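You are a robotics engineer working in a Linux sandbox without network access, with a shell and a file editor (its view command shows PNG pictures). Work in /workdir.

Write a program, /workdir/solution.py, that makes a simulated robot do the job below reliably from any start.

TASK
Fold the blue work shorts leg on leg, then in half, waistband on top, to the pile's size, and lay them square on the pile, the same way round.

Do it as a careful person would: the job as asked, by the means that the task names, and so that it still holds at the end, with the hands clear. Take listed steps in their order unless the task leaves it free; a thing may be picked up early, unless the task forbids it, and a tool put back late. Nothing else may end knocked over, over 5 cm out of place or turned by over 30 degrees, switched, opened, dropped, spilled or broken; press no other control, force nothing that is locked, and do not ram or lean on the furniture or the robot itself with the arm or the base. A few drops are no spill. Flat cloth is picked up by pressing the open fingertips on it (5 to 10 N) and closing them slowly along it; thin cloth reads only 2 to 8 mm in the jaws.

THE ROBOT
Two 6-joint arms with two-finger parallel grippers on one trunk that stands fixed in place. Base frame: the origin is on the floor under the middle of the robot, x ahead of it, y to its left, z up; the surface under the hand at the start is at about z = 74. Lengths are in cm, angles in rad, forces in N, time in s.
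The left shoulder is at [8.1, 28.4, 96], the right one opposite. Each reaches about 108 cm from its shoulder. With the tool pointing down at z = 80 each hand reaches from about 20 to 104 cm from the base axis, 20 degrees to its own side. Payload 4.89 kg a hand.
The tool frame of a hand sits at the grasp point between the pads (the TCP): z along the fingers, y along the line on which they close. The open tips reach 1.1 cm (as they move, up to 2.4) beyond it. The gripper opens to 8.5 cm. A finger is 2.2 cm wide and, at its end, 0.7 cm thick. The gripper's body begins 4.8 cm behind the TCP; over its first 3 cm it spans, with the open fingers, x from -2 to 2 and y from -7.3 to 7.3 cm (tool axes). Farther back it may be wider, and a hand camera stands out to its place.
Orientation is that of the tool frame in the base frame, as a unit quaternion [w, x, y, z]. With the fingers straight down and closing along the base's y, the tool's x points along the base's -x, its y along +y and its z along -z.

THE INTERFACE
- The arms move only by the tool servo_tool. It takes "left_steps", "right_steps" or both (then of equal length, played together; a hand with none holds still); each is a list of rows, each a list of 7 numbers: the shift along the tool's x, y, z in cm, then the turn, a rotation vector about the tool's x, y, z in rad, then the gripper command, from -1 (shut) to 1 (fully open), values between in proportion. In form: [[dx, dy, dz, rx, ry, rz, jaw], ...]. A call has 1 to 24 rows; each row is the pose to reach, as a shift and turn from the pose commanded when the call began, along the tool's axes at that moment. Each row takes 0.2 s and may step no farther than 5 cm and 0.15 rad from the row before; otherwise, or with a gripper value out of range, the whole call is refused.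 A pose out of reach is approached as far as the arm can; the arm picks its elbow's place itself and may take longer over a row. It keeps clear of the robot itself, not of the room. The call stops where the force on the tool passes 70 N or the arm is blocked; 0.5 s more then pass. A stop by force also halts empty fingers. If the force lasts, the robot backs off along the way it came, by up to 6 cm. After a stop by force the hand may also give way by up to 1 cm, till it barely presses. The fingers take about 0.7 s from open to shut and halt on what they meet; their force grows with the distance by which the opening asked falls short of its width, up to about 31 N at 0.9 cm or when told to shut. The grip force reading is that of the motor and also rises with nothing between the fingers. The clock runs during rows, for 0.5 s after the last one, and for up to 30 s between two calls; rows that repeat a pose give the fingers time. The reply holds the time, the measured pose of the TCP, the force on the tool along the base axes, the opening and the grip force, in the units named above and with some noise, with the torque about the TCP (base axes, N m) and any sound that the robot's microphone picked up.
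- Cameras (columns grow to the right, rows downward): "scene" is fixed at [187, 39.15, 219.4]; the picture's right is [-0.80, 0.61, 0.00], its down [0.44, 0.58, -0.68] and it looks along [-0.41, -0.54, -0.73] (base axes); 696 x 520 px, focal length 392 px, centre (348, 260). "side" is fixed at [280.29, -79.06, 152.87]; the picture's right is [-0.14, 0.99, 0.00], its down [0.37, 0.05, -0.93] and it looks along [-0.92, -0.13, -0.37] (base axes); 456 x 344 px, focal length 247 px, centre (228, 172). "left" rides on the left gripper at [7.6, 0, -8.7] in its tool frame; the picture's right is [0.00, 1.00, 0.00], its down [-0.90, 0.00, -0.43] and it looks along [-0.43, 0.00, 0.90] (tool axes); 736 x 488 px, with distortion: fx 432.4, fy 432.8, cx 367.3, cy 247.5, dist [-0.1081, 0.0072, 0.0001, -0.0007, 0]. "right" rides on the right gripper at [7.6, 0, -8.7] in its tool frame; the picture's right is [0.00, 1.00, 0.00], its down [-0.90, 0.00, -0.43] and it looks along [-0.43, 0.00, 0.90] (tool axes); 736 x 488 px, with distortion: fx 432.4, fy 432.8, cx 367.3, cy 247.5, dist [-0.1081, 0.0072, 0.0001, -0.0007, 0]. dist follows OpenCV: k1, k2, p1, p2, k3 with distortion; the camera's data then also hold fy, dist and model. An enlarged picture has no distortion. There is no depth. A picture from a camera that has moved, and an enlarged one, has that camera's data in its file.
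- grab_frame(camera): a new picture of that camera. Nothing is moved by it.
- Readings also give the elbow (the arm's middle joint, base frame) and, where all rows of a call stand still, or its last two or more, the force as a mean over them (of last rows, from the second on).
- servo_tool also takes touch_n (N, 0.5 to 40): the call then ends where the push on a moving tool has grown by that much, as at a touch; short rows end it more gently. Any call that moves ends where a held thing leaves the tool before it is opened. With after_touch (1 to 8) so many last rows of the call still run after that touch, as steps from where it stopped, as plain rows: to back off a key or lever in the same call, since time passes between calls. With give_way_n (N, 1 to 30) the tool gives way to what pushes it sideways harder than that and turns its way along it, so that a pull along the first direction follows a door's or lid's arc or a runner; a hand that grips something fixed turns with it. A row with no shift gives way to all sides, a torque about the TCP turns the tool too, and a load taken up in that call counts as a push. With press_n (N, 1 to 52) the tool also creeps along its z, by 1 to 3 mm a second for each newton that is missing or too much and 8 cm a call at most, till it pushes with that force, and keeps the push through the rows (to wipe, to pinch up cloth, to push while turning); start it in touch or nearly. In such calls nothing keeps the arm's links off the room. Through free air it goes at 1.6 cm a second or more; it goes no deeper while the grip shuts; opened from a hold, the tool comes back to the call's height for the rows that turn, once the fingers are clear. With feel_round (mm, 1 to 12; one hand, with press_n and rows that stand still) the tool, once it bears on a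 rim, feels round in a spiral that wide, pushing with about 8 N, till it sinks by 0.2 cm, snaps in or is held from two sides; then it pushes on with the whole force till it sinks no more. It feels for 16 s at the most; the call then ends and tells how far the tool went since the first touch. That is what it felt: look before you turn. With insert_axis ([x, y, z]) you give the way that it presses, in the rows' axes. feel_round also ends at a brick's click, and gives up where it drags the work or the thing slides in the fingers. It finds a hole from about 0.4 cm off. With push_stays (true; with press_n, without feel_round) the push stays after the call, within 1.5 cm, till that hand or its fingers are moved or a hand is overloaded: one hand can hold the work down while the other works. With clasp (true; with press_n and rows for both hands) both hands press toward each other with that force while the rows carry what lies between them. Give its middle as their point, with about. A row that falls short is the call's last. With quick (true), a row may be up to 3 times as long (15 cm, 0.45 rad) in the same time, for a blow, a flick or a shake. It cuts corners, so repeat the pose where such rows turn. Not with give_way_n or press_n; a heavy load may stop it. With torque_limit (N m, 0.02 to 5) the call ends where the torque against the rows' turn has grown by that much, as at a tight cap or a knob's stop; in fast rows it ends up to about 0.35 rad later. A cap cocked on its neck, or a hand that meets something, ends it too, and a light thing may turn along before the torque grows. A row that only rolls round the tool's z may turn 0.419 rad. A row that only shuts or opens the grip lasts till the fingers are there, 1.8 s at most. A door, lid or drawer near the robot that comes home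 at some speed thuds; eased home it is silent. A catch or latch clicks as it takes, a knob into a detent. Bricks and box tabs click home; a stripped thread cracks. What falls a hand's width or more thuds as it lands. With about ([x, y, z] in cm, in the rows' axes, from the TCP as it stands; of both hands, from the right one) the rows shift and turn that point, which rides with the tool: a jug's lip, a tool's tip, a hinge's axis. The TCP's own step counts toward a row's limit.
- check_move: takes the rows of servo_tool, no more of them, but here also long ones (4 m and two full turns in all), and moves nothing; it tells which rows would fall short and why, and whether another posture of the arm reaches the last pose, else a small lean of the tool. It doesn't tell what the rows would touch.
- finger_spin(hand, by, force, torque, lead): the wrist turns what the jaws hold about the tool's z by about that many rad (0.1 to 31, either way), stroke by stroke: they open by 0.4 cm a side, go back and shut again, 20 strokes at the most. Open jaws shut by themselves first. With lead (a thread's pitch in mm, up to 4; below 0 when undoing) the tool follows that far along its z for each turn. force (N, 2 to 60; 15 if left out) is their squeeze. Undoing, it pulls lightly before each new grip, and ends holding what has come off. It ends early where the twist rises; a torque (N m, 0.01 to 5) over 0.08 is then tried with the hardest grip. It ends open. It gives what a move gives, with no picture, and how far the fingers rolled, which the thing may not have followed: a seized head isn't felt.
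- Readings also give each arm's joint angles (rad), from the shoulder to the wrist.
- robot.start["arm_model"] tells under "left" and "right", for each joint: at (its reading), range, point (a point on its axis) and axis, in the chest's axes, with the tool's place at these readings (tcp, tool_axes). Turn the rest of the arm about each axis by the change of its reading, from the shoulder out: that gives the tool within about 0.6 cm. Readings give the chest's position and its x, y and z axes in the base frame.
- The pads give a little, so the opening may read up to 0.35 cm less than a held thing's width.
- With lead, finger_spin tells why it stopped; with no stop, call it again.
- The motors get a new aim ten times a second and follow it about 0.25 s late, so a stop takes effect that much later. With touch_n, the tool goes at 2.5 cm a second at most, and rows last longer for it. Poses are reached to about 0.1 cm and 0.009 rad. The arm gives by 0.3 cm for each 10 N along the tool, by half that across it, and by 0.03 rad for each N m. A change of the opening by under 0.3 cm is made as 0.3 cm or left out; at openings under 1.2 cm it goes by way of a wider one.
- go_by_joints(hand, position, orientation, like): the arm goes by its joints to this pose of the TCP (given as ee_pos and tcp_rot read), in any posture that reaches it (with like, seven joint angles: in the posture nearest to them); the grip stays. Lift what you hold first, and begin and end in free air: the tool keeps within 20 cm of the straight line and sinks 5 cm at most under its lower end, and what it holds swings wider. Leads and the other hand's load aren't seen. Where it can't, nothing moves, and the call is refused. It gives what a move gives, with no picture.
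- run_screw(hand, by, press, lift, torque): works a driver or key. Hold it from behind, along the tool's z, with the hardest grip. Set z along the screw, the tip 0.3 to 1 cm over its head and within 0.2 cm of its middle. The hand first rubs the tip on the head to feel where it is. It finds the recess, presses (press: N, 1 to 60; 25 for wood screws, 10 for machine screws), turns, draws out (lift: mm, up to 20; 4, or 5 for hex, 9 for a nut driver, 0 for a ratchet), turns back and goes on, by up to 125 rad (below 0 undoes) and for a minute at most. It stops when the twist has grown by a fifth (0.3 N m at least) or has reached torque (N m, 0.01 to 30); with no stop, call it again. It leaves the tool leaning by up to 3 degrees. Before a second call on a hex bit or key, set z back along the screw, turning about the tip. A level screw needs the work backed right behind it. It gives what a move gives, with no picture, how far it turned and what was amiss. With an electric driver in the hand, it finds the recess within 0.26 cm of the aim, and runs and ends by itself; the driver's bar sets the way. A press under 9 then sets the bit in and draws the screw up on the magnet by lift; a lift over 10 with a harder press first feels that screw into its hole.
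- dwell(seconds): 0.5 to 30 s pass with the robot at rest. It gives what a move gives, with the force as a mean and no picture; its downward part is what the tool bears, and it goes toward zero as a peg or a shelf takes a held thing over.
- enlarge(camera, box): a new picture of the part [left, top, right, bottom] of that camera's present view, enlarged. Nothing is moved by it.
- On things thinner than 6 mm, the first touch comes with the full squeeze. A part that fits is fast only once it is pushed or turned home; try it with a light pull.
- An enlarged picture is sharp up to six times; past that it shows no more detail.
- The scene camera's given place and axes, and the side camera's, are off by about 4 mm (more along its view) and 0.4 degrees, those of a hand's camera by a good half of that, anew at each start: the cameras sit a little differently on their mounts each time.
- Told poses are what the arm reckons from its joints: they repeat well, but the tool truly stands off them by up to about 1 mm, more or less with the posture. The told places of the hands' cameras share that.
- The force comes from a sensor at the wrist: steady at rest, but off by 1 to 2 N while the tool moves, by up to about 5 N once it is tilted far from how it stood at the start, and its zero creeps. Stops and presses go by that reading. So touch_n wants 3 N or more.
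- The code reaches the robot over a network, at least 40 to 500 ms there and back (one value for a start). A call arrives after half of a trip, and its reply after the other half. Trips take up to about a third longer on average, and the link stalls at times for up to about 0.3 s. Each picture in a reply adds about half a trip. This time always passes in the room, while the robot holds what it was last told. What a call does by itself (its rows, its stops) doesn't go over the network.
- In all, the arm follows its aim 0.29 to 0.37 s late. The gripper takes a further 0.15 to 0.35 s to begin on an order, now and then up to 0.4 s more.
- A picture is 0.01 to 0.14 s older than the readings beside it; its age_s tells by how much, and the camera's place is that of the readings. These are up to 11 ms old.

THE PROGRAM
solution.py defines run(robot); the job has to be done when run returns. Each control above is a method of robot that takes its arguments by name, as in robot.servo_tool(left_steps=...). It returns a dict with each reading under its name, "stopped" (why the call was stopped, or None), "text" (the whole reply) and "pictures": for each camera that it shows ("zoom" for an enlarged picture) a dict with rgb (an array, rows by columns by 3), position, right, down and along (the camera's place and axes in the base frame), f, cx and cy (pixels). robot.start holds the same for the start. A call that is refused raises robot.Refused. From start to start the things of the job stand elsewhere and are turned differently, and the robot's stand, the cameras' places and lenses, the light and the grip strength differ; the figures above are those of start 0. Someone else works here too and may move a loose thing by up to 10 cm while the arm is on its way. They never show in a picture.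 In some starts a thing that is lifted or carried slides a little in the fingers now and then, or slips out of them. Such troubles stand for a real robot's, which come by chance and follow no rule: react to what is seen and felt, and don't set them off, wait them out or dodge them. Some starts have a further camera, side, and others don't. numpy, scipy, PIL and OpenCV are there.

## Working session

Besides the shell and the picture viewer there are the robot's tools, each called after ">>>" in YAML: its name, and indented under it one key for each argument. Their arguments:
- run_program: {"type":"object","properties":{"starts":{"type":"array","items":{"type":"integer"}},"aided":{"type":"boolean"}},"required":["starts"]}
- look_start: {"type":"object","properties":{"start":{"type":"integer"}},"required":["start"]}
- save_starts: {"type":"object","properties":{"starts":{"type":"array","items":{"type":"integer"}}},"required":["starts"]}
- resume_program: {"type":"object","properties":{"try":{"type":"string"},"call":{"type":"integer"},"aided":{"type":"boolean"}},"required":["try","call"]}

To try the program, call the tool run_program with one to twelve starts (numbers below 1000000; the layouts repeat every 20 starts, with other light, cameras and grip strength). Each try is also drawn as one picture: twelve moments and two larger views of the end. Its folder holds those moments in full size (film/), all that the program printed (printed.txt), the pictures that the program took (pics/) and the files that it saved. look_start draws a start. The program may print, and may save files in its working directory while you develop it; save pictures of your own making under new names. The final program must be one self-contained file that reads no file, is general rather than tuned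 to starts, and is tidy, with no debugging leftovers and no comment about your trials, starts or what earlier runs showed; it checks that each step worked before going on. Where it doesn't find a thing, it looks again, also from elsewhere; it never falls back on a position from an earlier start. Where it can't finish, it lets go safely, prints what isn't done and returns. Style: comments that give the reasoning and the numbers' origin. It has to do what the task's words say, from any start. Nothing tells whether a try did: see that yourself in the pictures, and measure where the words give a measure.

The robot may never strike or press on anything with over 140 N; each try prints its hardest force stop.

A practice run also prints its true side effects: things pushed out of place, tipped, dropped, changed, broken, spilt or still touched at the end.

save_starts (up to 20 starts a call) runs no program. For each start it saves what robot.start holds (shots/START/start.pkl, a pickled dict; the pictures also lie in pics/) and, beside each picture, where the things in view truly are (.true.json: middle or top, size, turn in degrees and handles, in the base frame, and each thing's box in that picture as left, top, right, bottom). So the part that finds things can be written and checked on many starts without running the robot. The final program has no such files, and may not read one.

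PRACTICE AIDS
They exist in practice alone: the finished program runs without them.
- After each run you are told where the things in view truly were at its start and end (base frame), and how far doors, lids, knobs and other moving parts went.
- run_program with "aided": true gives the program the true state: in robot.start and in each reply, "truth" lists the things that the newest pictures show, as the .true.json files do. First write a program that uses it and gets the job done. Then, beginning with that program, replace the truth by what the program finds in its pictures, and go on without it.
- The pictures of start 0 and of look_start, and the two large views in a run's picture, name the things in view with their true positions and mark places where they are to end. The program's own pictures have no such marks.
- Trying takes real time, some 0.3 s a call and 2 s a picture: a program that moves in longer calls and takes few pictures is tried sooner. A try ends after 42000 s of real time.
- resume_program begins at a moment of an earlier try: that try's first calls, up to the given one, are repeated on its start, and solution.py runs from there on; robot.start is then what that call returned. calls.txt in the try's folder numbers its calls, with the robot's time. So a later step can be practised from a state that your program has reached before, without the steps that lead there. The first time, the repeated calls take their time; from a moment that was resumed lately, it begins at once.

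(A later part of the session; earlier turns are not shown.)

```bash
cd /workdir; wc src/*.py; cat src/a_base.py src/b_see.py
```

```text
   89   463  3102 src/a_base.py
  212  1432 10996 src/b_see.py
  175  1162  9543 src/c_move.py
  469  3058 22875 src/d_job.py
    6    30   358 src/v.py
   28   157  1292 src/x_pat.py
   69   435  3344 src/z_dev.py
 1048  6737 51510 total
"""Fold the blue work shorts and lay them on the pile.

1. Look at the pile and at the shorts with the hand cameras.
2. Pinch the left edge with both hands and lay the left half on the right half.
3. Pinch the packet at two points of the second fold line, one pile length from the
   waistband, and lift it: it folds in half under its own weight.
4. Set the hanging ends down at the pile's far side and trail the fold toward the
   robot, which leaves the legs underneath and the waistband on top.

Lengths are in cm, angles in degrees unless rad is said, forces in N.
"""
import itertools
from collections import namedtuple

import cv2
import numpy as np
from scipy.optimize import least_squares
from scipy.signal import fftconvolve
from scipy.spatial import cKDTree
from scipy.spatial.transform import Rotation, Slerp

HANDS = ("left", "right")
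TABLE = 74.0        # height of the table top, from the robot's description
CLOTH = 0.5         # two layers of canvas, as they lie
OPEN = 8.5          # widest opening of the jaws
SHUT = 0.0

# Position of the TCP, orientation of the tool, opening of the jaws.
Pose = namedtuple("Pose", "at rot gap")


class Unfinished(Exception):
    """The job can't go on; the text says why."""


# ---------------------------------------------------------------- geometry

def turn(axis, degrees):
    return Rotation.from_euler(axis, degrees, degrees=True)


def attitude(yaw=0.0, lean=0.0):
    """Fingers down, closing along y at yaw 0, leaning about the line they close on.

    Such a lean keeps both tips level. A positive one raises the hand camera."""
    return turn("z", yaw) * turn("y", lean + 180)


def tip_length(gap):
    """How far the tips reach beyond the TCP: the fingers swing forward as they shut."""
    return float(np.interp(gap, [0, 2, 4, 6, OPEN], [2.4, 2.37, 2.2, 1.85, 1.1]))


def touching(point, rot, gap):
    """The pose in which the lowest part of the 2.2 cm wide tips is at the point."""
    corner = -1.1 * np.clip(rot.apply([1, 0, 0])[2] / 0.15, -1, 1)
    return Pose(point - rot.apply([corner, 0, tip_length(gap)]), rot, gap)


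def shifted(pose, shift, gap=None):
    return Pose(pose.at + shift, pose.rot, pose.gap if gap is None else gap)


def between(a, b, shares):
    """Poses on the straight way from a to b; the jaws take b's opening at once."""
    blend = Slerp([0, 1], Rotation.concatenate([a.rot, b.rot]))
    return [Pose(a.at + (b.at - a.at) * s, blend(s), b.gap) for s in shares]


class Frame:
    """Axes on the table that go with a garment: u toward its waistband, v to the left."""

    def __init__(self, x, y, yaw=0.0):
        self.origin, self.yaw, self.rot = np.array([x, y], float), yaw, turn("z", yaw)
        self.axes = self.rot.as_matrix()[:2, :2]

    def to_base(self, uv):
        return self.origin + np.asarray(uv) @ self.axes.T

    def to_own(self, xy):
        return (np.asarray(xy) - self.origin) @ self.axes

    def point(self, u, v, z):
        return np.append(self.to_base([u, v]), z)

    def moved(self, u, v, yaw=0.0):
        return Frame(*self.to_base([u, v]), self.yaw + yaw)


# ---------------------------------------------------------------- seeing

CELL = 0.2          # grid of the plan views; a pixel covers about 0.12 cm of the table
# The tint log(blue / green) hardly changes with the light. It is 0 on the white table,
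# about +0.35 on the shorts and -0.2 on the pile; the limits lie half way.
BLUE, BEIGE = 0.17, -0.1

# Cells that a thing covers, and those of its outline that were seen (base frame).
Shape = namedtuple("Shape", "area cells rim seen")


class View:
    """A picture, sorted into blue, beige, and hidden by the hand's own fingers."""

    def __init__(self, picture, hand_pose=None):
        self.camera = picture
        rgb = cv2.GaussianBlur(picture["rgb"].astype(np.float32), (0, 0), 1.0) + 8
        tint = np.log(rgb[..., 2] / rgb[..., 1])
        # Most of what is bright is the white table, which gives the camera's colour cast.
        bright = rgb.min(axis=2) >= np.percentile(rgb.min(axis=2), 90)
        tint -= np.clip(np.median(tint[bright]), -0.08, 0.08)
        # In deep shade white card has the pile's tint too, so beige has to be light as well.
        light = rgb[..., 0] / np.median(rgb[bright][:, 0])
        self.colour = {"blue": np.float32(tint > BLUE),
                       "beige": np.float32((tint < BEIGE) & (light > 0.45)),
                       "shaded beige": np.float32(tint < BEIGE)}
        self.clear = np.ones(tint.shape, np.float32)
        if hand_pose is not None:
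            self.hide_fingers(hand_pose)
        # Nothing can be said of the pile where the shorts cover it.
        self.sight = {"blue": self.clear, "beige": self.clear * (tint <= BLUE),
                      "shaded beige": self.clear * (tint <= BLUE) * (light > 0.2)}

    def hide_fingers(self, pose):
        """Blank the hull of each finger and its links, from the gripper's measures."""
        half, tip = pose.gap / 2, tip_length(pose.gap) + 0.2
        # Cuts across a finger from tip to body: half width, inner and outer face, tool z.
        cuts = [(1.3, half - 0.2, half + 1.1, tip), (1.6, half - 0.2, half + 2.0, tip - 3.5),
                (2.2, min(half - 0.2, 2.5), 7.5, -4.8)]
        for sign, stretch in itertools.product((-1, 1), (cuts[:2], cuts[1:])):
            corners = [[face * x, sign * y, z] for x, inner, outer, z in stretch
                       for y in (inner, outer) for face in (-1, 1)]
            pixels = np.stack(self.project(pose.at + pose.rot.apply(corners)), axis=1)
            cv2.fillConvexPoly(self.clear, cv2.convexHull(np.int32(pixels)), 0)

    def sideways_error(self, pose):
        """How far the black fingers seem to lie from the tool's middle, along its y.

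        That is the error of the camera's mounting; mirroring the fingers finds it."""
        y, z = np.meshgrid(np.linspace(-8, 8, 801), np.arange(-2.5, tip_length(pose.gap), 0.05))
        faces = pose.at + np.dstack([np.full_like(y, 1.1), y, z]) @ pose.rot.as_matrix().T
        seen = cv2.remap(self.camera["rgb"], *self.project(faces), cv2.INTER_LINEAR)
        black = np.float32(cv2.blur(seen, (5, 3)).max(axis=2) < 55)
        agreement = fftconvolve(black, black, axes=1).sum(axis=0)
        errors = np.linspace(-8, 8, len(agreement))
        likely = np.abs(errors) < 0.7       # three times the stated error
        return errors[likely][agreement[likely].argmax()] if agreement.max() > 1000 else 0.0

    def project(self, points):
        cam = self.camera
        rays = points - cam["position"]
        depth = np.maximum(rays @ cam["along"], 0.1)
        x, y = rays @ cam["right"] / depth, rays @ cam["down"] / depth
        k1, k2 = cam["dist"][:2] if "dist" in cam else (0, 0)
        r2 = np.minimum(x * x + y * y, 2.0)     # the picture's corners lie at 1.4
        bend = 1 + k1 * r2 + k2 * r2 * r2
        return (np.float32(x * bend * cam["f"] + cam["cx"]),
                np.float32(y * bend * cam.get("fy", cam["f"]) + cam["cy"]))

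    def plan(self, colour, points):
        """For each point of a grid: does it show that colour, and is it in sight?"""
        pixels = self.project(points)
        sight = cv2.remap(self.sight[colour], *pixels, cv2.INTER_LINEAR) > 0.99
        return cv2.remap(self.colour[colour], *pixels, cv2.INTER_LINEAR) * sight, sight


def level_grid(middle, z, reach):
    steps = np.arange(-reach, reach, CELL)
    x, y = np.meshgrid(middle[0] + steps, middle[1] + steps, indexing="ij")
    return np.stack([x, y, np.full_like(x, z)], axis=-1)


def shapes(views, colour, middle, z, reach=55):
    """The patches of a colour at height z round a place, the largest first."""
    grid = level_grid(middle, z, reach)
    votes, sight = np.sum([view.plan(colour, grid) for view in views], axis=0)
    small, wide = np.ones((3, 3), np.uint8), np.ones((7, 7), np.uint8)
    covered = cv2.morphologyEx(np.uint8(votes > sight / 2), cv2.MORPH_OPEN, small)
    covered = cv2.morphologyEx(covered, cv2.MORPH_CLOSE, wide)      # the sheen along creases
    sure = cv2.erode(np.uint8(sight > 0), wide, borderValue=0) > 0
    found = []
    for contour in cv2.findContours(covered, cv2.RETR_EXTERNAL, cv2.CHAIN_APPROX_NONE)[0]:
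        if cv2.contourArea(contour) * CELL ** 2 < 20:       # specks and small packets
            continue
        patch = cv2.drawContours(np.zeros_like(covered), [contour], 0, 1, cv2.FILLED)
        # The cells on both sides of the outline, so that their mean lies on it.
        rim = cv2.morphologyEx(patch, cv2.MORPH_GRADIENT, small) > 0
        found.append(Shape(patch.sum() * CELL ** 2, grid[patch > 0][:, :2],
                           grid[rim & sure][:, :2], (rim & sure).sum() / rim.sum()))
    return sorted(found, key=lambda shape: -shape.area)


def misfit(outline, frame, rim):
    """How far each seen point lies from an outline that is given in the frame's axes."""
    return cKDTree(outline).query(frame.to_own(rim))[0]


def minimise(gaps, count):
    """The small changes (cm, degrees) that make the gaps least, heedless of outliers."""
    def slopes(p):      # over a whole cell, since finer steps only see the grid
        return np.transpose([(gaps(p + d) - gaps(p - d)) / (2 * CELL) for d in np.eye(count) * CELL])

    return least_squares(gaps, np.zeros(count), slopes, loss="soft_l1", f_scale=0.3).x


def match(outline, frame, rim):
    """The frame that lays an outline best on the seen points, up to 12 cm from the given one."""
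    tree, some = cKDTree(outline), rim[::4]

    def gaps(trial):
        return tree.query(trial.to_own(some))[0]

    steps = np.arange(-12, 12.1, 1.5)
    rough = min((frame.moved(u, v) for u in steps for v in steps),
                key=lambda trial: np.minimum(gaps(trial), 3).mean())
    return rough.moved(*minimise(lambda p: gaps(rough.moved(*p)), 3))


def side(points, axis, sign, low, high):
    """Place and slant of the outermost edge along an axis, between two limits across it.

    Gives the place at the middle of that stretch, and the edge's turn about z."""
    middle, marks = (low + high) / 2, []
    points = points[sign * (points[:, axis] - points[:, axis].mean()) > -3]     # not the far side
    for at in np.arange(low, high + 0.01, 0.5):
        strip = sign * points[np.abs(points[:, 1 - axis] - at) < 0.25, axis]
        if len(strip):
            marks.append((at - middle, sign * strip[strip > strip.max() - 0.6].mean()))
    if len(marks) < max(3, (high - low) * 0.8):     # less than 40 % of it is in sight
        return np.nan, np.nan
    across, place = np.array(marks).T
    fit = least_squares(lambda p: p[0] + p[1] * across - place, [np.median(place), 0],
                        loss="cauchy", f_scale=0.2)
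    return fit.x[0], np.degrees(np.arctan(fit.x[1])) * (1 if axis else -1)


class Shorts:
    """The open shorts: a frame at the middle of the hem, their outline and measures."""

    def __init__(self, shape):
        frame = self.mirror_axis(shape)
        rim = frame.to_own(shape.rim)
        self.half_width = (np.percentile(rim[:, 1], 99) - np.percentile(rim[:, 1], 1)) / 2
        halves = np.column_stack([rim[:, 0], np.abs(rim[:, 1])])
        # Clear of the gap between the legs, and of the hips, which narrow to 60 %.
        hem = side(halves, 0, -1, 0.2 * self.half_width, 0.9 * self.half_width)[0]
        top = side(halves, 0, 1, 0, 0.5 * self.half_width)[0]
        self.length = top - hem
        self.frame = frame.moved(np.nan_to_num(hem), 0)
        self.outline = self.frame.to_own(shape.rim)
        self.skew = np.percentile(misfit(self.outline * [1, -1], self.frame, shape.rim), 75)

    @staticmethod
    def mirror_axis(shape):
        """The line about which the outline is its own mirror image, toward the waistband."""
        middle = shape.cells.mean(axis=0)
        tree, some = cKDTree(shape.rim), shape.rim[::5]

        def gaps(v, yaw):
            frame = Frame(*middle, yaw).moved(0, v)
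            return tree.query(frame.to_base(frame.to_own(some) * [1, -1]))[0]

        rough = min(range(-90, 90, 3), key=lambda yaw: gaps(0, yaw).mean())
        v, more = minimise(lambda p: gaps(p[0], rough + p[1]), 2)
        frame = Frame(*middle, rough + more).moved(0, v)
        # On that line the cloth lies toward the waistband, since the legs part.
        cells = frame.to_own(shape.cells)
        ahead = cells[np.abs(cells[:, 1]) < 1, 0].mean() > 0
        return frame if ahead else frame.moved(0, 0, 180)

    def edge(self, u):
        """Half the width at u from the hem."""
        return side(self.outline, 1, 1, u - 1.5, u + 1.5)[0]


class Pile:
    """The top garment of the pile: a frame at its near left corner, and its measures."""

    ROUNDING = 0.5      # the outline is that of its round edges, this far under its top

    def __init__(self, shape, top):
        self.top, self.middle = top, shape.cells.mean(axis=0)
        yaw = (cv2.minAreaRect(np.float32(shape.cells))[2] + 45) % 90 - 45
        frame = Frame(*self.middle, yaw)
        for _ in range(2):
            rim = frame.to_own(shape.rim)
            (u0, v0), (u1, v1) = rim.min(axis=0), rim.max(axis=0)
            # The two folds are its straight edges; 3 cm are left out at the round corners.
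            near, near_turn = side(rim, 0, -1, v0 + 5, v1 - 3)
            left, left_turn = side(rim, 1, 1, u0 + 3, u1 - 3)
            far = side(rim, 0, 1, v1 - 16, v1 - 3)[0]
            corner = frame.moved(*np.nan_to_num([near, left, (near_turn + left_turn) / 2]))
            frame = frame.moved(0, 0, corner.yaw - frame.yaw)
        self.frame, self.outline = corner, corner.to_own(shape.rim)
        self.length, self.width = far - near, -np.percentile(self.outline[:, 1], 0.5)
        # The waistband is narrower than the legs and reaches past their hems, which leaves
        # one corner of the garment's rectangle bare. That tells the way round.
        cells = corner.to_own(shape.cells)
        self.waistband_far = not np.any(
            np.hypot(cells[:, 0] - self.length, cells[:, 1] + self.width) < 5)
```

```bash
cd /workdir; cat src/c_move.py
```

```text
# ---------------------------------------------------------------- moving

class Reach:
    """Joint angles and clearances of the two arms, from the robot's own arm model.

    The hands work 22 cm apart and across the robot's middle, so how each one leans
    decides whether the arms get past each other."""

    # Radii of the links, in the order of links(); with them the robot's own check
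    # lets the arms come within 1.3 cm of each other and 2 cm of themselves.
    RADII = np.array([6.5, 6.5, 5.5, 6.0, 4.3, 5.0, 5.0, 4.5, 3.0, 2.5])
    ENOUGH = 2.5        # more room than this is no better

    def __init__(self, start):
        self.chest = np.array(start["chest position"]), np.array(start["chest axes"]).T
        self.model = {}
        for hand in HANDS:
            model = {key: np.array(value) for key, value in start["arm_model"][hand].items()}
            moving = model["range"][:, 1] > model["range"][:, 0]
            for key in ("at", "range", "point", "axis"):
                model[key] = model[key][moving]
            self.model[hand] = model

    def forward(self, hand, angles):
        """TCP, tool axes, and the joints' points and axes, for rows of joint angles."""
        model, (shift, rot) = self.model[hand], self.chest
        rot = np.tile(rot, (len(angles), 1, 1))
        points, axes = [], []
        for axis, point, change in zip(model["axis"], model["point"], (angles - model["at"]).T):
            points.append(rot @ point + shift)
            axes.append(rot @ axis)
            rot = rot @ Rotation.from_rotvec(np.outer(change, axis)).as_matrix()
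            shift = points[-1] - rot @ point
        return (rot @ model["tcp"] + shift, rot @ model["tool_axes"].T,
                np.stack(points, axis=1), np.stack(axes, axis=1))

    def solve(self, hand, poses):
        """Joint angles by damped least squares, and the room left to the joints' ends."""
        model, lever = self.model[hand], 30     # 1 rad of the tool weighs as 30 cm
        at, rot = np.array([p.at for p in poses]), Rotation.concatenate([p.rot for p in poses])
        angles = np.tile(model["at"], (len(poses), 1))
        for _ in range(60):
            tcp, tool, points, axes = self.forward(hand, angles)
            error = np.hstack([at - tcp, lever * (rot * Rotation.from_matrix(tool).inv()).as_rotvec()])
            effect = np.concatenate([np.cross(axes, tcp[:, None] - points), lever * axes], axis=2)
            step = np.linalg.solve(effect @ effect.transpose(0, 2, 1) + 4 * np.eye(6),
                                   effect @ error[..., None])[..., 0]
            step *= 0.3 / np.maximum(0.3, np.abs(step).max(axis=1, keepdims=True))
            angles = np.clip(angles + step, *model["range"].T)
        # 0.1 rad from a joint's end counts like 1 cm of room.
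        room = 10 * np.abs(angles[..., None] - model["range"]).min(axis=(1, 2))
        missed = np.linalg.norm(error, axis=1)
        return angles, np.where(missed > 0.1, -1 - missed, room)

    def links(self, hand, angles):
        """Points along the axis of each link: pose, link, point, xyz."""
        tcp, tool, joint, _ = self.forward(hand, angles)
        base, shoulder, elbow, wrist1, wrist2, wrist3 = joint.transpose(1, 0, 2)
        offset = shoulder - base
        flange = tcp + tool @ [0, 0, -24.2]
        ends = [(base - [0, 0, 16], base + [0, 0, 2]), (base, shoulder),
                (shoulder, elbow + 0.95 * offset), (elbow + 0.95 * offset, elbow), (elbow, wrist1),
                (wrist1, wrist2), (wrist2 + 0.15 * (wrist2 - flange), flange)]
        ends += [(tcp + tool @ a, tcp + tool @ b) for a, b in (
            ([0, 0, -26], [0, 0, -9]), ([0, -4, -7], [0, 4, -7]), ([7.6, 0, -9.5], [5, 0, -10.5]))]
        ends = np.array(ends).transpose(2, 0, 1, 3)
        shares = np.linspace(0, 1, 10)[:, None]
        return ends[:, :, :1] * (1 - shares) + ends[:, :, 1:] * shares

    def clearance(self, links_a, part_a, links_b, part_b):
        """The least gap between some links of one arm and some of another, for each pose."""
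        a, b = links_a[:, part_a, None, :, None], links_b[:, None, part_b, None, :]
        gaps = np.sqrt(((a - b) ** 2).sum(axis=-1).min(axis=(-1, -2)))
        return (gaps - self.RADII[part_a, None] - self.RADII[None, part_b]).min(axis=(1, 2))

    def choose(self, options):
        """From each hand's (cost, choice, poses), the cheapest pair that has room.

        The poses of all options run in step. Gives the choices and the room in cm."""
        links, room = {}, {}
        for hand in HANDS:
            angles, free = self.solve(hand, [p for option in options[hand] for p in option[2]])
            parts = self.links(hand, angles)
            # The wrist and the hand against the same arm's shoulder and upper arm.
            free = np.minimum(free, self.clearance(parts, slice(6, 10), parts, slice(0, 3)) - 2)
            links[hand] = np.split(parts, len(options[hand]))
            room[hand] = [part.min() for part in np.split(free, len(options[hand]))]
        best, whole = None, slice(0, 10)
        for (i, left), (k, right) in itertools.product(*(enumerate(options[h]) for h in HANDS)):
            free, cost = min(room["left"][i], room["right"][k], self.ENOUGH), left[0] + right[0]
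            if best is None or free - cost > best[0]:
                apart = self.clearance(links["left"][i], whole, links["right"][k], whole)
                free = min(free, apart.min() - 1.3)
                if best is None or free - cost > best[0]:
                    best = free - cost, {"left": left[1], "right": right[1]}, free
        return best[1:]


class Arms:
    """Moves the hands along poses in the base frame, and takes their pictures."""

    def __init__(self, robot):
        self.robot, self.reading = robot, dict(robot.start)
        self.pose = {hand: self.measured(hand) for hand in HANDS}
        self.reach = Reach(robot.start)
        self.camera_errors = {hand: [] for hand in HANDS}

    def measured(self, hand):
        w, x, y, z = self.reading[hand + "_tcp_rot"]
        return Pose(np.array(self.reading[hand + "_ee_pos"], float),
                    Rotation.from_quat([x, y, z, w]), self.reading[hand + "_gripper_width"])

    def holds(self, hand):
        """Shut jaws read 2 mm or more with cloth between them, and nothing without."""
        return self.pose[hand].gap == SHUT and self.measured(hand).gap > 0.1

    def view(self, camera):
        picture = self.robot.grab_frame(camera=camera)["pictures"][camera]
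        if camera not in HANDS:
            return View(picture)
        pose, errors = self.measured(camera), self.camera_errors[camera]
        if pose.gap > OPEN - 0.5:       # high over the table, with light behind the fingers
            errors.append(View(picture).sideways_error(pose))
        place = picture["position"] - pose.rot.apply([0, np.median(errors or [0]), 0])
        return View({**picture, "position": place}, pose)

    def rows(self, hand, poses):
        now = self.pose[hand]
        back = now.rot.inv()
        return [[*map(float, back.apply(p.at - now.at)), *map(float, (back * p.rot).as_rotvec()),
                 float(np.clip(2 * p.gap / OPEN - 1, -1, 1))] for p in poses]

    def play(self, ways, **manner):
        """Run one pose a row for each hand. Gives why the robot stopped early, or None."""
        for first in range(0, max(map(len, ways.values())), 24):
            part = {hand: way[first:first + 24] for hand, way in ways.items()}
            reply = self.robot.servo_tool(
                **{hand + "_steps": self.rows(hand, way) for hand, way in part.items()}, **manner)
            self.reading.update(reply)
            for hand, way in part.items():
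                # Rows count from the commanded pose. It lies where the hand is, and deeper
                # by the arm's give (about 0.025 cm a newton) when the hand presses.
                found = self.measured(hand)
                astray = (found.rot.inv() * way[-1].rot).magnitude() > 0.03 or reply["stopped"]
                self.pose[hand] = Pose(found.at - [0, 0, 0.025 * manner.get("press_n", 0)],
                                       found.rot if astray else way[-1].rot, way[-1].gap)
            if reply["stopped"]:
                return reply["stopped"]
        return None

    def through(self, stops, step=4.0):
        """Poses, row by row, that take the hands straight from stop to stop, in step."""
        ways, last = {hand: [] for hand in stops}, {hand: self.pose[hand] for hand in stops}
        for goals in zip(*stops.values()):
            goals = dict(zip(stops, goals))
            rows = max(max(np.linalg.norm(goals[h].at - last[h].at) / step,
                           (last[h].rot.inv() * goals[h].rot).magnitude() / 0.12) for h in stops)
            shares = np.linspace(0, 1, int(rows) + 2)[1:]
            for hand in stops:
                ways[hand] += between(last[hand], goals[hand], shares)
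            last = goals
        return ways

    def try_go(self, stops, step=4.0):
        """Go through free air. Gives what went wrong, or None."""
        stopped = self.play(self.through(stops, step))
        short = max(np.linalg.norm(self.pose[hand].at - way[-1].at) for hand, way in stops.items())
        return stopped or (f"a hand fell {short:.0f} cm short" if short > 1.5 else None)

    def go(self, stops, step=4.0):
        trouble = self.try_go(stops, step)
        if trouble:
            raise Unfinished(f"the arms can't make a move ({trouble})")
```

```bash
cd /workdir; cat src/d_job.py
```

```text
# ---------------------------------------------------------------- finding things

LOOK_Z = TABLE + 42     # a hand camera sees 50 x 70 cm from here, over all that stands about


def look_pose(frame, u, v, z=LOOK_Z):
    """The camera looks 25 degrees past the fingers; this lean takes most of that back."""
    return Pose(frame.point(u, v, z), frame.rot * attitude(0, 15), OPEN)


def rise_and_go(arms, goals):
    """Up first, so that the way across passes over everything on the table."""
    stops = {}
    for hand, goal in goals.items():
        now = arms.pose[hand]
        up = max(0, min(goal.at[2], TABLE + 30) - now.at[2])
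        stops[hand] = [shifted(now, np.append(0.3 * (goal.at - now.at)[:2], up)), goal]
    return arms.try_go(stops)


def shorts_hints(arms):
    """Where to look for the shorts: large blue patches in the room's cameras, then a sweep."""
    for camera in ("scene", "side"):
        if camera in arms.robot.start["pictures"]:
            for shape in shapes([arms.view(camera)], "blue", (60, 0), TABLE, 60)[:1]:
                if shape.area > 800:    # a third of the open shorts, should an arm hide the rest
                    yield shape.cells.mean(axis=0)
    yield from ((50, 0), (50, 30), (50, -30), (70, 0))


def find_shorts(arms, last_seen=None):
    """Measure the open shorts with both hand cameras, each over one half."""
    for middle in itertools.chain([] if last_seen is None else [last_seen], shorts_hints(arms)):
        for _ in range(2):
            place = Frame(*middle)
            rise_and_go(arms, {"left": look_pose(place, -3, 16), "right": look_pose(place, -3, -16)})
            found = shapes([arms.view(hand) for hand in HANDS], "blue", middle, TABLE + CLOTH)
            if not found or found[0].area < 400:
                break
            if found[0].seen > 0.85:
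                shorts = Shorts(found[0])
                if shorts.skew > 1 or not shorts.length > 30:
                    raise Unfinished("the blue shorts don't lie flat and open")
                return shorts
            middle = found[0].cells.mean(axis=0)    # partly out of sight: look again from there
    raise Unfinished("the blue shorts were not found")


def feel_top(arms, place):
    """The height of what lies at a place, by a light touch with the right hand."""
    rise_and_go(arms, {"right": touching(np.append(place, TABLE + 11), attitude(), SHUT)})
    # At 1.25 cm/s the arm's lag of 0.35 s adds about 12 N to the touch.
    way = [shifted(arms.pose["right"], [0, 0, -down]) for down in np.arange(0.25, 11, 0.25)]
    arms.play({"right": way}, touch_n=4)
    return arms.measured("right").at[2] - tip_length(SHUT)


def find_pile(arms, places, top=None):
    """Measure the pile with the right hand's camera, searching round the places in turn."""
    def candidate(views, middle, z):
        # About half as wide and long as the open shorts; the flat carton is larger.
        found = [s for s in shapes(views, "beige", middle, z, 40) if 250 < s.area < 1100]
        return min(found, key=lambda s: np.linalg.norm(s.cells.mean(axis=0) - middle), default=None)

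    def view_from(middle, v):
        rise_and_go(arms, {"right": look_pose(Frame(*middle), 6, v, LOOK_Z + 4)})
        return arms.view("right")

    def measure(views, middle, z):
        shape = candidate(views, middle, z - Pile.ROUNDING)
        pile = Pile(shape, z) if shape is not None and shape.seen > 0.85 else None
        return pile if pile and 20 < pile.length < 36 and 22 < pile.width < 40 else None

    for place in places:
        shape = candidate([view_from(place, 0)], place, TABLE + 2)
        if shape is None:
            continue
        middle = shape.cells.mean(axis=0)
        # Two pictures, since the fingers hide a part of each.
        views = [view_from(middle, v) for v in (7, -7)]
        pile = measure(views, middle, top or TABLE + 3)
        if pile and not top:
            pile = measure(views, middle, feel_top(arms, pile.middle))
        if pile and pile.top > TABLE + 1:       # anything lower is no folded garment
            return pile
    raise Unfinished("the pile was not found")


def pile_places(first):
    """A first guess, then the table round it, one camera's width apart."""
    return [np.add(first, step) for step in ((0, 0), (0, -22), (22, 0), (22, 25), (22, -22))]


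def lies_as_seen(arms, outline, frame, z):
    """Do the hand cameras show the cloth's edges where they were? Also gives those edges."""
    rims = {}
    for hand in HANDS:
        found = shapes([arms.view(hand)], "blue", arms.pose[hand].at, z, 22)
        rims[hand] = found[0].rim if found else np.empty((0, 2))
    rim = np.vstack(list(rims.values()))
    return len(rim) > 60 and np.percentile(misfit(outline, frame, rim), 70) < 1.2, rims


# ---------------------------------------------------------------- pinching

def press(arms, **manner):
    """Press the open tips on the cloth, till both hands feel the table under it."""
    for _ in range(8):
        stopped = arms.play({hand: [arms.pose[hand]] * 5 for hand in HANDS}, **manner)
        if stopped:
            raise Unfinished(f"pressing on the cloth was stopped ({stopped})")
        if all(arms.reading[hand + "_wrist_force"][2] > 4.5 for hand in HANDS):
            return
    raise Unfinished("the hands feel no table under the cloth")


def pinch(arms, inward, **manner):
    """Shut slowly while pressing; inward moves each hand by that share of the closing."""
    ways = {}
    for hand in HANDS:
        start = arms.pose[hand]
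        ways[hand] = []
        for gap in [*np.linspace(start.gap, 0.4, 8)[1:], SHUT, SHUT]:
            # The tips grow longer as they shut, so the hand draws back by as much.
            back = start.rot.apply([0, 0, tip_length(start.gap) - tip_length(gap)])
            shift = back + inward[hand] * (start.gap - max(gap, 0.4))
            # The jaws can't be set finely under 1.2 cm, so from there they are just shut.
            ways[hand].append(shifted(start, shift, gap if gap > 1.2 else SHUT))
    arms.play(ways, **manner)
    return all(arms.holds(hand) for hand in HANDS)


def let_go(arms, gap=4.0, rise=6.0):
    """Open where the hands are and draw them up out of the cloth."""
    now = arms.pose
    arms.play({hand: [shifted(now[hand], [0, 0, z], max(gap, now[hand].gap))
                      for z in (0.2, 0.4, 0.6, 1.5, 3, rise)] for hand in HANDS})


# ---------------------------------------------------------------- leg on leg

EDGE_GAP = 3.4      # opening for a pinch at the edge; a wider one leaves a flap turned over
# The leg needs a little more way, for the bend below the tips. At the waist the thick
# centre fold takes up as much.
OVERSHOOT = {"left": -0.2, "right": 0.5}


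def edge_grasp(shorts, u, edge, lean):
    """Tips just over the cloth, the outer one 3 mm outside its left edge."""
    rot = shorts.frame.rot * attitude(0, lean)
    point = shorts.frame.point(u, edge, TABLE + 0.7) + rot.apply([0, 0.3 - EDGE_GAP / 2, 0])
    return touching(point, rot, EDGE_GAP)


def arc_over(frame, hand, start, roll):
    """From a pose on the left of the frame's u axis to its mirror image on the right.

    The arc is flatter than a half circle, so that the cloth stays slack and the lower
    half isn't pulled. The hand rolls its wrist ahead of the cloth on the way, which
    also takes it clear of the other arm, and ends 2 cm higher than it began."""
    u, v = frame.to_own(start.at[:2])
    way = []
    for share in np.linspace(0, 1, 25)[1:]:
        swing = np.pi * share
        at = frame.point(u, v * np.cos(swing) - OVERSHOOT[hand] * share,
                         start.at[2] + 0.65 * v * abs(np.sin(swing)) ** 1.3 + 1.9 * share)
        rolled = turn("x", np.interp(share, [0, 0.25, 0.7, 1], [0, roll, roll, 0]))
        way.append(Pose(at, frame.rot * rolled * frame.rot.inv() * start.rot, start.gap))
    return way


def wipe_out(frame, start):
    """Open a little and go out over the edge, which lays the pinched strip flat.

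    The tips stay just over the cloth; any lower they would drag the top layer."""
    return [shifted(start, frame.rot.apply([0, -out, up]), 2.5) for out, up in
            ((0, 0), (1, 0), (2, 0.1), (3, 0.3), (4, 0.8), (4.5, 2), (4.5, 4))]


def plan_legs(arms, shorts, spots):
    """Choose each hand's lean and roll, as the arms have room."""
    options = {hand: [] for hand in HANDS}
    for hand, usual in (("left", 20), ("right", 35)):
        for lean, roll in itertools.product((0, 8, -8, 16, -16, 24, -24), (usual, usual - 20)):
            grasp = edge_grasp(shorts, spots[hand], shorts.edge(spots[hand]), lean)
            arc = arc_over(shorts.frame, hand, grasp, roll)
            poses = [shifted(grasp, [0, 0, 3]), grasp, *arc[2::3],
                     wipe_out(shorts.frame, arc[-1])[-1]]
            options[hand].append((0.04 * abs(lean) + 0.02 * (usual - roll), (lean, roll), poses))
    choice, room = arms.reach.choose(options)
    if room < -1:
        raise Unfinished("the arms can't reach round the shorts where they lie")
    return choice


def near_edges(arms, shorts, spots, sign):
    """The v of the side edge under each hand, or None if the shorts have been moved."""
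    unmoved, rims = lies_as_seen(arms, shorts.outline, shorts.frame, TABLE + CLOTH)
    edges = {}
    for hand, u in spots.items():
        from_above = sign * shorts.edge(u)
        near = side(shorts.frame.to_own(rims[hand]), 1, sign, u - 1.5, u + 1.5)[0]
        edges[hand] = near if abs(near - from_above) < 1.5 else from_above
    return edges if unmoved else None


def fold_legs(arms, shorts):
    """Lay the left half on the right half. False: not done, the shorts lie open again."""
    frame = shorts.frame
    # Near enough to the hem and to the waistband that the corners follow the hands.
    spots = {"left": shorts.length - 8.5, "right": 3.5}
    choice = plan_legs(arms, shorts, spots)
    # An error in the middle line counts twice in the fold. So the hands first go the arc
    # backward, 3 cm up at each end, and see both edges from there to about 1 mm.
    back = {}
    for hand, (lean, roll) in choice.items():
        grasp = edge_grasp(shorts, spots[hand], shorts.edge(spots[hand]), lean)
        arc = arc_over(frame, hand, shifted(grasp, [0, 0, 1]), roll)
        back[hand] = [*arc[:2:-1], shifted(grasp, [0, 0, 3])]
    rise_and_go(arms, {hand: shifted(way[0], [0, 0, 8]) for hand, way in back.items()})
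    arms.go({hand: way[:1] for hand, way in back.items()})
    right = near_edges(arms, shorts, spots, -1)
    arms.go(back, step=4.9)
    left = near_edges(arms, shorts, spots, 1)
    if not (left and right):
        return False
    arms.go({h: [edge_grasp(shorts, spots[h], left[h], choice[h][0])] for h in HANDS}, step=1.5)
    press(arms, press_n=7)
    # The inner tip stays put while the outer one scoops the edge toward it.
    inward = {hand: arms.pose[hand].rot.apply([0, -0.5, 0]) for hand in HANDS}
    if not (lies_as_seen(arms, shorts.outline, frame, TABLE + CLOTH)[0]
            and pinch(arms, inward, press_n=7)):
        let_go(arms, EDGE_GAP, 4)
        return False
    arcs = {h: arc_over(frame.moved(0, (left[h] + right[h]) / 2), h, arms.pose[h], choice[h][1])
            for h in HANDS}
    if arms.play(arcs):
        # A hand has lost the cloth or was held up. What is loose falls to the side that it
        # is on, so that decides whether the hands go on or take the rest back.
        row = np.argmin([np.linalg.norm(p.at - arms.pose["right"].at) for p in arcs["right"]])
        if row < len(arcs["right"]) / 2:
            arms.go({hand: arc[row::-1] for hand, arc in arcs.items()}, step=4.9)
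            let_go(arms, EDGE_GAP, 4)
            return False
        arms.go({hand: arc[row:] for hand, arc in arcs.items()}, step=4.9)
    arms.play({hand: wipe_out(frame, arms.pose[hand]) for hand in HANDS})
    return True


class Packet:
    """The shorts folded leg on leg. Its frame lies at the hem, on the centre fold."""

    def __init__(self, shape, shorts):
        self.length = shorts.length
        crotch = shorts.outline[np.abs(shorts.outline[:, 1]) < 0.3, 0].min()
        fold = np.column_stack([np.arange(crotch, self.length, CELL)] * 2) * [1, 0]
        half = np.vstack([shorts.outline[shorts.outline[:, 1] < 0], fold])
        frame = match(half, shorts.frame, shape.rim)
        # Where both halves lie true on each other, the outline is that of one half.
        self.error = np.percentile(misfit(half, frame, shape.rim), 95)
        # The fold and the hem give the direction. The waistband stands up at the fold,
        # which makes it look askew, so the last 5 cm are left out.
        stretch = crotch + 2, self.length - 5
        rim = frame.to_own(shape.rim)
        left, left_turn = side(rim, 1, 1, *stretch)
        hem, hem_turn = side(rim, 0, -1, 3 - shorts.half_width, -6)
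        frame = frame.moved(*np.nan_to_num([hem, left, (left_turn + hem_turn) / 2]))
        self.frame = frame.moved(0, np.nan_to_num(side(frame.to_own(shape.rim), 1, 1, *stretch)[0]))
        self.outline = self.frame.to_own(shape.rim)
        self.width = -np.percentile(self.outline[:, 1], 0.5)

    def right(self, u):
        return side(self.outline, 1, -1, u - 1.5, u + 1.5)[0]


def find_packet(arms, shorts, frame):
    """Look at the once folded shorts, and check the fold.

    The camera that measures the pile does it, so that its errors cancel."""
    for _ in range(3):
        # The narrow waist half is to show in the gap between the fingers.
        rise_and_go(arms, {"left": look_pose(frame, 30, 22), "right": look_pose(frame, 21, -12)})
        found = shapes([arms.view("right")], "blue", frame.to_base([24, -15]), TABLE + 2 * CLOTH)
        if not found:
            break
        packet = Packet(found[0], shorts)
        if found[0].seen > 0.85:
            if packet.error > 2.5:
                raise Unfinished("the legs don't lie true on each other")
            return packet
        frame = packet.frame
    raise Unfinished("the folded shorts were not found again")


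# ---------------------------------------------------------------- in half and onto the pile

FOLD_GAP = 6.0      # wide enough to gather all four layers
CAMERA_SIDE = {"left": 90, "right": -90}    # yaw: closing along u, cameras facing each other
INSET = 3.7         # of the pinches from the packet's sides, so that the corners hardly droop
BITE = 3.2          # the fold's rim comes to lie this far behind the tips
# Path of the tips (u, height over the pile) in hanging lengths; see lay_way().
TRAIL = ((0.6, 1.0), (1.05, 1.0), (0.97, 0.68), (0.6, 0.42), (0.27, 0.16))
LAST_HEIGHT = 2.0


def fold_grasp(packet, hand, drop, lean):
    """Tips just over the second fold line. The wrists lean outward, away from each other."""
    u = packet.length - drop
    v = -INSET - 0.5 if hand == "left" else packet.right(u) + INSET - 0.5
    rot = packet.frame.rot * attitude(CAMERA_SIDE[hand], lean)
    return touching(packet.frame.point(u, v, TABLE + 1.3), rot, FOLD_GAP), v


def lay_way(pile, hand, v, drop, lean, pitch):
    """Poses from hanging over the pile to lying down at its near edge.

    From the first one the cameras see the pile. The second is over its far edge; there
    the hands go nearly straight down, till both hanging parts lie on the pile, and then
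    toward the robot, dragging them taut. The fingers start out pointing ahead, which
    spares reach and keeps the wrists from what stands behind the pile, and end at the
    given pitch."""
    tips = [(u * drop, h * drop) for u, h in TRAIL] + [(BITE, LAST_HEIGHT)]
    way = []
    for (u, height), share in zip(tips, (0, 0, 0.1, 0.6, 1, 1)):
        ahead = turn("y", -(25 + (pitch - 25) * share))
        rot = pile.frame.rot * ahead * attitude(CAMERA_SIDE[hand], lean)
        way.append(touching(pile.frame.point(u, v, pile.top + height), rot, SHUT))
    return way


def release_way(pile, start, back):
    """Open with the far finger staying put, then back over the fold and up."""
    return [shifted(start, pile.frame.rot.apply([ahead - share * back, 0, up]), 3.5)
            for share, ahead, up in ((0.15, 0, 0), (0.35, 0, 0), (0.6, 0, 0.2), (0.85, 0, 0.6),
                                     (1, 0.7, 1.8), (0.9, 2.5, 3.5), (0.8, 5, 5))]


def plan_lay(arms, pile, offsets, drop, leans, grasps):
    """Choose each hand's lean, last pitch and way back, as the arms have room."""
    options = {hand: [] for hand in HANDS}
    for hand in HANDS:
        for lean, pitch, back in itertools.product(leans[hand], (25, 10, -5, -20), (4, 0)):
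            way = lay_way(pile, hand, offsets[hand], drop, lean, pitch)
            poses = [*grasps(hand, lean), *way, *release_way(pile, way[-1], back)[3:5]]
            cost = 0.03 * abs(lean - 40) + 0.03 * (25 - pitch) + 0.2 * (4 - back)
            options[hand].append((cost, (lean, pitch, back), poses))
    choice, room = arms.reach.choose(options)
    if room < -1:
        raise Unfinished("the arms can't reach the pile where it lies")
    return choice


def pile_moved(arms, pile):
    """Look past the hanging shorts at the pile. If it lies elsewhere now, take that over."""
    views = [arms.view(hand) for hand in HANDS]
    found = shapes(views, "shaded beige", pile.middle, pile.top - Pile.ROUNDING, 28)
    shape = min(found, key=lambda s: np.linalg.norm(s.cells - pile.middle, axis=1).min(), default=None)
    if shape is None or len(shape.rim) < 100:
        return False
    frame = match(pile.outline, pile.frame, shape.rim)
    # Shadows add false edges, so it is the share of edges that fit that counts.
    before, now = (np.mean(misfit(pile.outline, f, shape.rim) < 0.9) for f in (pile.frame, frame))
    if now < max(0.6, before + 0.15):
        return False
    pile.middle, pile.frame = frame.to_base(pile.frame.to_own(pile.middle)), frame
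    return True


def pinch_fold_line(arms, packet, grasp):
    """Pinch all layers at the given poses. False: the packet has moved, or wasn't caught."""
    arms.go({hand: [shifted(pose, [0, 0, 12])] for hand, pose in grasp.items()})
    if not lies_as_seen(arms, packet.outline, packet.frame, TABLE + 2 * CLOTH)[0]:
        return False
    arms.go({hand: [shifted(pose, [0, 0, 3]), pose] for hand, pose in grasp.items()}, step=3)
    # The hands lean, but are to press straight down; one axis has to serve for both.
    down = np.mean([pose.rot.inv().apply([0, 0, -1]) for pose in grasp.values()], axis=0)
    manner = {"press_n": 8, "insert_axis": [float(x) for x in down / np.linalg.norm(down)]}
    press(arms, **manner)
    if pinch(arms, {hand: np.zeros(3) for hand in HANDS}, **manner):
        return True
    let_go(arms, FOLD_GAP)
    return False


def fold_onto_pile(arms, packet, pile):
    """Fold in half and lay on the pile. False: not done, the packet is on the table again."""
    drop = pile.length - 0.7        # the round of the fold adds about that much
    shift = (packet.width - pile.width) / 2     # middle on middle
    offsets = {hand: fold_grasp(packet, hand, drop, 40)[1] + shift for hand in HANDS}

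    def grasps(hand, lean):
        grasp = fold_grasp(packet, hand, drop, lean)[0]
        return [grasp, shifted(grasp, [0, 0, drop])]

    def ways():
        return {h: lay_way(pile, h, offsets[h], drop, *choice[h][:2]) for h in HANDS}

    def carry(stops, step):
        return not arms.try_go(stops, step) and all(arms.holds(hand) for hand in HANDS)

    def glide_to(stop, rows):
        # Easing in and out keeps the hanging ends from swinging.
        ease = (1 - np.cos(np.linspace(0, np.pi, rows + 1)[1:])) / 2
        return carry({h: between(arms.pose[h], way[stop], ease) for h, way in ways().items()}, 4.8)

    choice = plan_lay(arms, pile, offsets, drop, {"left": (40, 50), "right": (40, 30)}, grasps)
    if not pinch_fold_line(arms, packet, {h: grasps(h, choice[h][0])[0] for h in HANDS}):
        return False
    low = {hand: shifted(arms.pose[hand], [0, 0, 2]) for hand in HANDS}
    high = {h: shifted(low[h], [0, 0, way[0].at[2] - low[h].at[2]]) for h, way in ways().items()}
    carried = carry({hand: [low[hand], high[hand]] for hand in HANDS}, 3) and glide_to(0, 20)
    if carried and pile_moved(arms, pile):
        choice = plan_lay(arms, pile, offsets, drop, {h: choice[h][:1] for h in HANDS}, lambda *_: [])
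    if not (carried and glide_to(1, 10)):       # back to where it was picked up
        arms.go({h: [shifted(high[h], [0, 0, arms.pose[h].at[2] - high[h].at[2]]), low[h]]
                 for h in HANDS}, step=3)
        let_go(arms, FOLD_GAP)
        return False
    if not carry({hand: way[2:] for hand, way in ways().items()}, 1.9):
        # The pile bears the shorts by now, so even after a slip they are best laid right down.
        arms.go({hand: way[-1:] for hand, way in ways().items()}, step=1.9)
    arms.play({hand: release_way(pile, arms.pose[hand], choice[hand][2]) for hand in HANDS})
    return True


def inspect(arms, pile):
    """Take the hands away and measure how the shorts lie on the pile."""
    left, right = arms.pose["left"], arms.pose["right"]
    arms.try_go({"left": [shifted(left, [10, 6, 5]), shifted(left, [22, 30, 20], OPEN)],
                 "right": [shifted(right, [8, 0, 6]), shifted(right, [12, 0, 22], OPEN)]})
    rise_and_go(arms, {"right": look_pose(Frame(*pile.middle), 6, 0, LOOK_Z + 4)})
    found = shapes([arms.view("right")], "blue", pile.middle, pile.top + 1, 35)
    if not found:
        raise Unfinished("the shorts aren't seen on the pile")
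    low, high = np.percentile(pile.frame.to_own(found[0].rim), [0.5, 99.5], axis=0)
    return {"near": -low[0], "far": high[0] - pile.length,
            "left": high[1], "right": -low[1] - pile.width}


def do_job(arms):
    shorts = find_shorts(arms)
    pile = find_pile(arms, pile_places(shorts.frame.to_base([15, -shorts.half_width - 25])))
    if not pile.waistband_far or max(abs(shorts.frame.yaw), abs(pile.frame.yaw)) > 30:
        raise Unfinished("the shorts and the pile are turned too far from each other")
    for _ in range(4):
        if fold_legs(arms, shorts):
            break
        shorts = find_shorts(arms, shorts.frame.to_base([shorts.length / 2, 0]))
    else:
        raise Unfinished("the left leg could not be picked up")
    frame = shorts.frame
    for _ in range(4):
        packet = find_packet(arms, shorts, frame)
        pile = find_pile(arms, pile_places(pile.middle), pile.top)
        if fold_onto_pile(arms, packet, pile):
            break
        frame = packet.frame
    else:
        raise Unfinished("the folded legs could not be picked up")
    print(inspect(arms, pile))


def run(robot):
    arms = Arms(robot)
    try:
        do_job(arms)
    except (Unfinished, robot.Refused) as why:
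        print(f"Not done: {why}.")
        let_go(arms)
```

```bash
cd /workdir; python3 -c "
from PIL import Image
a=[Image.open('runs/013_start72/pics/'+n) for n in ['074_left.png','089_left.png','075_right.png','090_right.png']]
w,h=a[0].size
o=Image.new('RGB',(2*w,2*h))
for i,im in enumerate(a): o.paste(im,((i%2)*w,(i//2)*h))
o.save('dev/a.png')
"; cat src/z_dev.py src/x_pat.py; cat dev/fin.py
```

```text
# ======== development overlay
import time as _t
np.set_printoptions(precision=2, suppress=True, linewidth=200, legacy='1.25')
_S = {}
def _log(*a):
    with open('log.txt', 'a') as f: print(*a, file=f)
def _truth(robot, tag, cam='scene'):
    rep = robot.grab_frame(camera=cam)
    t = rep.get('truth')
    if t is None: return
    t = t['things'] if isinstance(t, dict) else t
    for o in t:
        if 'blue work' in o['name']:
            _log('  TRUTH', tag, o['own_corners'], 'neck', o['neck'], 'top', o['top_z'])
        if 'beige' in o['name']: _log('  PILE', o['centre'], o['yaw'])
def _zoom(robot, P, half=35, cam='scene'):
    c = robot.start['pictures'].get(cam) or _S.get(cam)
    if c is None: return
    d = np.array(P, float) - c['position']; z = d @ c['along']
    u = d @ c['right'] / z * c['f'] + c['cx']; v = d @ c['down'] / z * c['f'] + c['cy']; r = half / z * c['f']
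    Hh, W = c['rgb'].shape[:2]
    robot.enlarge(camera=cam, box=[int(max(0, u - r)), int(max(0, v - r * .75)), int(min(W, u + r)), int(min(Hh, v + r * .75))])
_play = Arms.play
def _play2(self, ways, **m):
    import inspect as I
    r = _play(self, ways, **m); l = self.reading
    who = [f.function for f in I.stack()[1:4] if f.function not in ('try_go', 'go')][0]
    off = max(np.linalg.norm(self.pose[h].at - w[-1].at) for h, w in ways.items())
    if r or who not in ('rise_and_go',) or off > .5:
        _log(f"[{who}] t={l['time']} {r or ''} off={off:.1f}", *[f"| {l[h+'_ee_pos']} F={l[h+'_wrist_force']} w={l[h+'_gripper_width']}" for h in ways])
    ex = [x for x in l['text'].split('\n') if any(k in x for k in ('short', 'sound', 'slid', 'slip', 'left the'))]
    if ex: _log('   !', ex)
    hook(self, who, ways)
    return r
def hook(self, who, ways):
    if who in ('carry', 'fold_legs', 'fold_onto_pile') and self.pose['left'].gap in (0, 2.5, 3.5):
        _truth(self.robot, who)
        if self.pose['left'].gap == 3.5 or self.pose['left'].at[2] < 85 and who == 'carry':
            _zoom(self.robot, (self.pose['left'].at + self.pose['right'].at) / 2 * [1, 1, 0] + [3, 0, 82])
Arms.play = _play2
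_choose = Reach.choose
def _choose2(self, o):
    t = _t.process_time(); r = _choose(self, o); _log('choose', r[0], round(r[1], 1), f'cpu {_t.process_time()-t:.1f}', self and ''); return r
Reach.choose = _choose2
def _wrap(name, show):
    f = globals()[name]
    def g(*a, **k):
        r = f(*a, **k); _log(name, show(r)); return r
    globals()[name] = g
_fr = lambda f: f'{f.origin} {f.yaw:.1f}'
_wrap('find_shorts', lambda s: f'{_fr(s.frame)} L{s.length:.1f} hw{s.half_width:.1f} skew{s.skew:.2f}')
_wrap('find_pile', lambda p: f'{_fr(p.frame)} L{p.length:.1f} W{p.width:.1f} top{p.top:.2f} {p.waistband_far}')
_wrap('find_packet', lambda p: f'{_fr(p.frame)} err{p.error:.2f} right{p.right(21):.2f} W{p.width:.2f}')
_wrap('pile_moved', lambda r: r)
_wrap('near_edges', lambda r: r and {k: round(float(v), 2) for k, v in r.items()})
_wrap('lies_as_seen', lambda r: (r[0], [len(x) for x in r[1].values()]))
_do = do_job
def do_job(arms):
    _S['arms'] = arms; _do(arms)
_run = run
def run(robot):
    variant(robot); _run(robot)
    try:
        _log('camera errors', {h: np.round(e, 2) for h, e in _S['arms'].camera_errors.items()})
        _truth(robot, 'end', 'right')
    except Exception as e: print(e)
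def variant(robot): pass


def run(robot):
    import pickle
    arms = Arms(robot) if 'arm_model' in robot.start else None
    if arms is None:
        Reach.__init__ = lambda s, st: None
        arms = Arms(robot)
    for h in HANDS: arms.pose[h] = arms.pose[h]._replace(gap=3.5)
    G = Frame(39.3, -52.0, 3.0); top = 77.2
    start = dict(arms.pose)
    def side_view(tag):
        l, r = arms.pose['left'], arms.pose['right']
        arms.go({'left': [shifted(l, [10, 6, 5]), Pose(G.point(2, 40, 84), G.rot * attitude(80, 75), OPEN)],
                 'right': [shifted(r, [6, 0, 6]), shifted(r, [10, 0, 20], OPEN)]})
        robot.grab_frame(camera='left'); _truth(robot, tag, 'right')
    def back():
        arms.go({h: [shifted(start[h], [10, 3, 8]), start[h]] for h in HANDS})
    _truth(robot, 'before')
    side_view('before'); back()
    for u, vs, f in ((-11.5, (13.5, -9.5), 8), (-12.8, (14.5, -10.5), 8)):
        P = {h: touching(G.point(u, v, top + 5), start[h].rot, SHUT) for h, v in zip(HANDS, vs)}
        arms.go({h: [P[h]] for h in HANDS}, 2)
        arms.play(arms.through({h: [shifted(P[h], [0, 0, -4.2])] for h in HANDS}, .6))
        arms.play(arms.through({h: [P[h]] for h in HANDS}, 1))
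        _truth(robot, f'pat {u}')
    arms.go({h: [start[h]] for h in HANDS})
    side_view('after')
# usage: fin.py run-prefix : final view in the pile's true frame with its nominal box, the view after the first fold, and a scene zoom
import sys,glob,json,pickle,cv2,numpy as np
exec(open('/workdir/src/a_base.py').read()+open('/workdir/src/b_see.py').read())
LAY=pickle.load(open('/workdir/dev/lay.pkl','rb'))
def load(f):
    p={k:(np.array(v) if isinstance(v,list) else v) for k,v in json.load(open(f[:-4]+'.json')).items()}
    p['rgb']=cv2.imread(f)[...,::-1].copy(); return p
def warp(v,G,us,vs,z,s):
    U,W=np.meshgrid(np.arange(us[1],us[0],-1/s),np.arange(vs[1],vs[0],-1/s),indexing='ij')
    g=np.dstack([G.to_base(np.dstack([U,W])),np.full_like(U,z)]); im=cv2.remap(v.camera['rgb'],*v.project(g),cv2.INTER_CUBIC)[...,::-1].copy()
    return cv2.convertScaleAbs(im,alpha=1.25)
cols=[]
for d in sorted(sum((glob.glob(f'/workdir/runs/{a}*') for a in sys.argv[1:]),[])):
    n=int(d.split('start')[-1].split('_')[0]); T=LAY[n%20]; G=Frame(*T[3:]); F=Frame(*T[:3])
    fs=sorted(glob.glob(d+'/pics/*_right.png')); v=View(load(fs[-1])); im=warp(v,G,(-20,20),(-20,20),78.2,8)
    cv2.rectangle(im,(160-127,160-111),(160+127,160+111),(0,0,255),1); cv2.putText(im,d.split('/')[-1],(3,14),0,.5,(0,0,255),1)
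    sh=shapes([v],'blue',T[3:5],78.2,22)
    if sh:
        lo,hi=np.percentile(G.to_own(sh[0].rim),[.3,99.7],axis=0); print(d.split('/')[-1],f'out near {-13.9-lo[0]:.1f} far {hi[0]-13.9:.1f} left {hi[1]-15.85:.1f} right {-15.85-lo[1]:.1f} size {hi[0]-lo[0]:.1f} x {hi[1]-lo[1]:.1f}')
    zs=sorted(glob.glob(d+'/pics/*_zoom.png')); im3=cv2.resize(cv2.imread(zs[-1]),(320,240),interpolation=cv2.INTER_AREA) if zs else np.zeros((240,320,3),'u1')
    cols.append(np.vstack([im,im3]) if zs else im)
cols+=[cols[0]*0]*(-len(cols)%5 if len(cols)>5 else 0)
cv2.imwrite('/workdir/dev/a.png',np.vstack([np.hstack(cols[i:i+5]) for i in range(0,len(cols),5)]))
```

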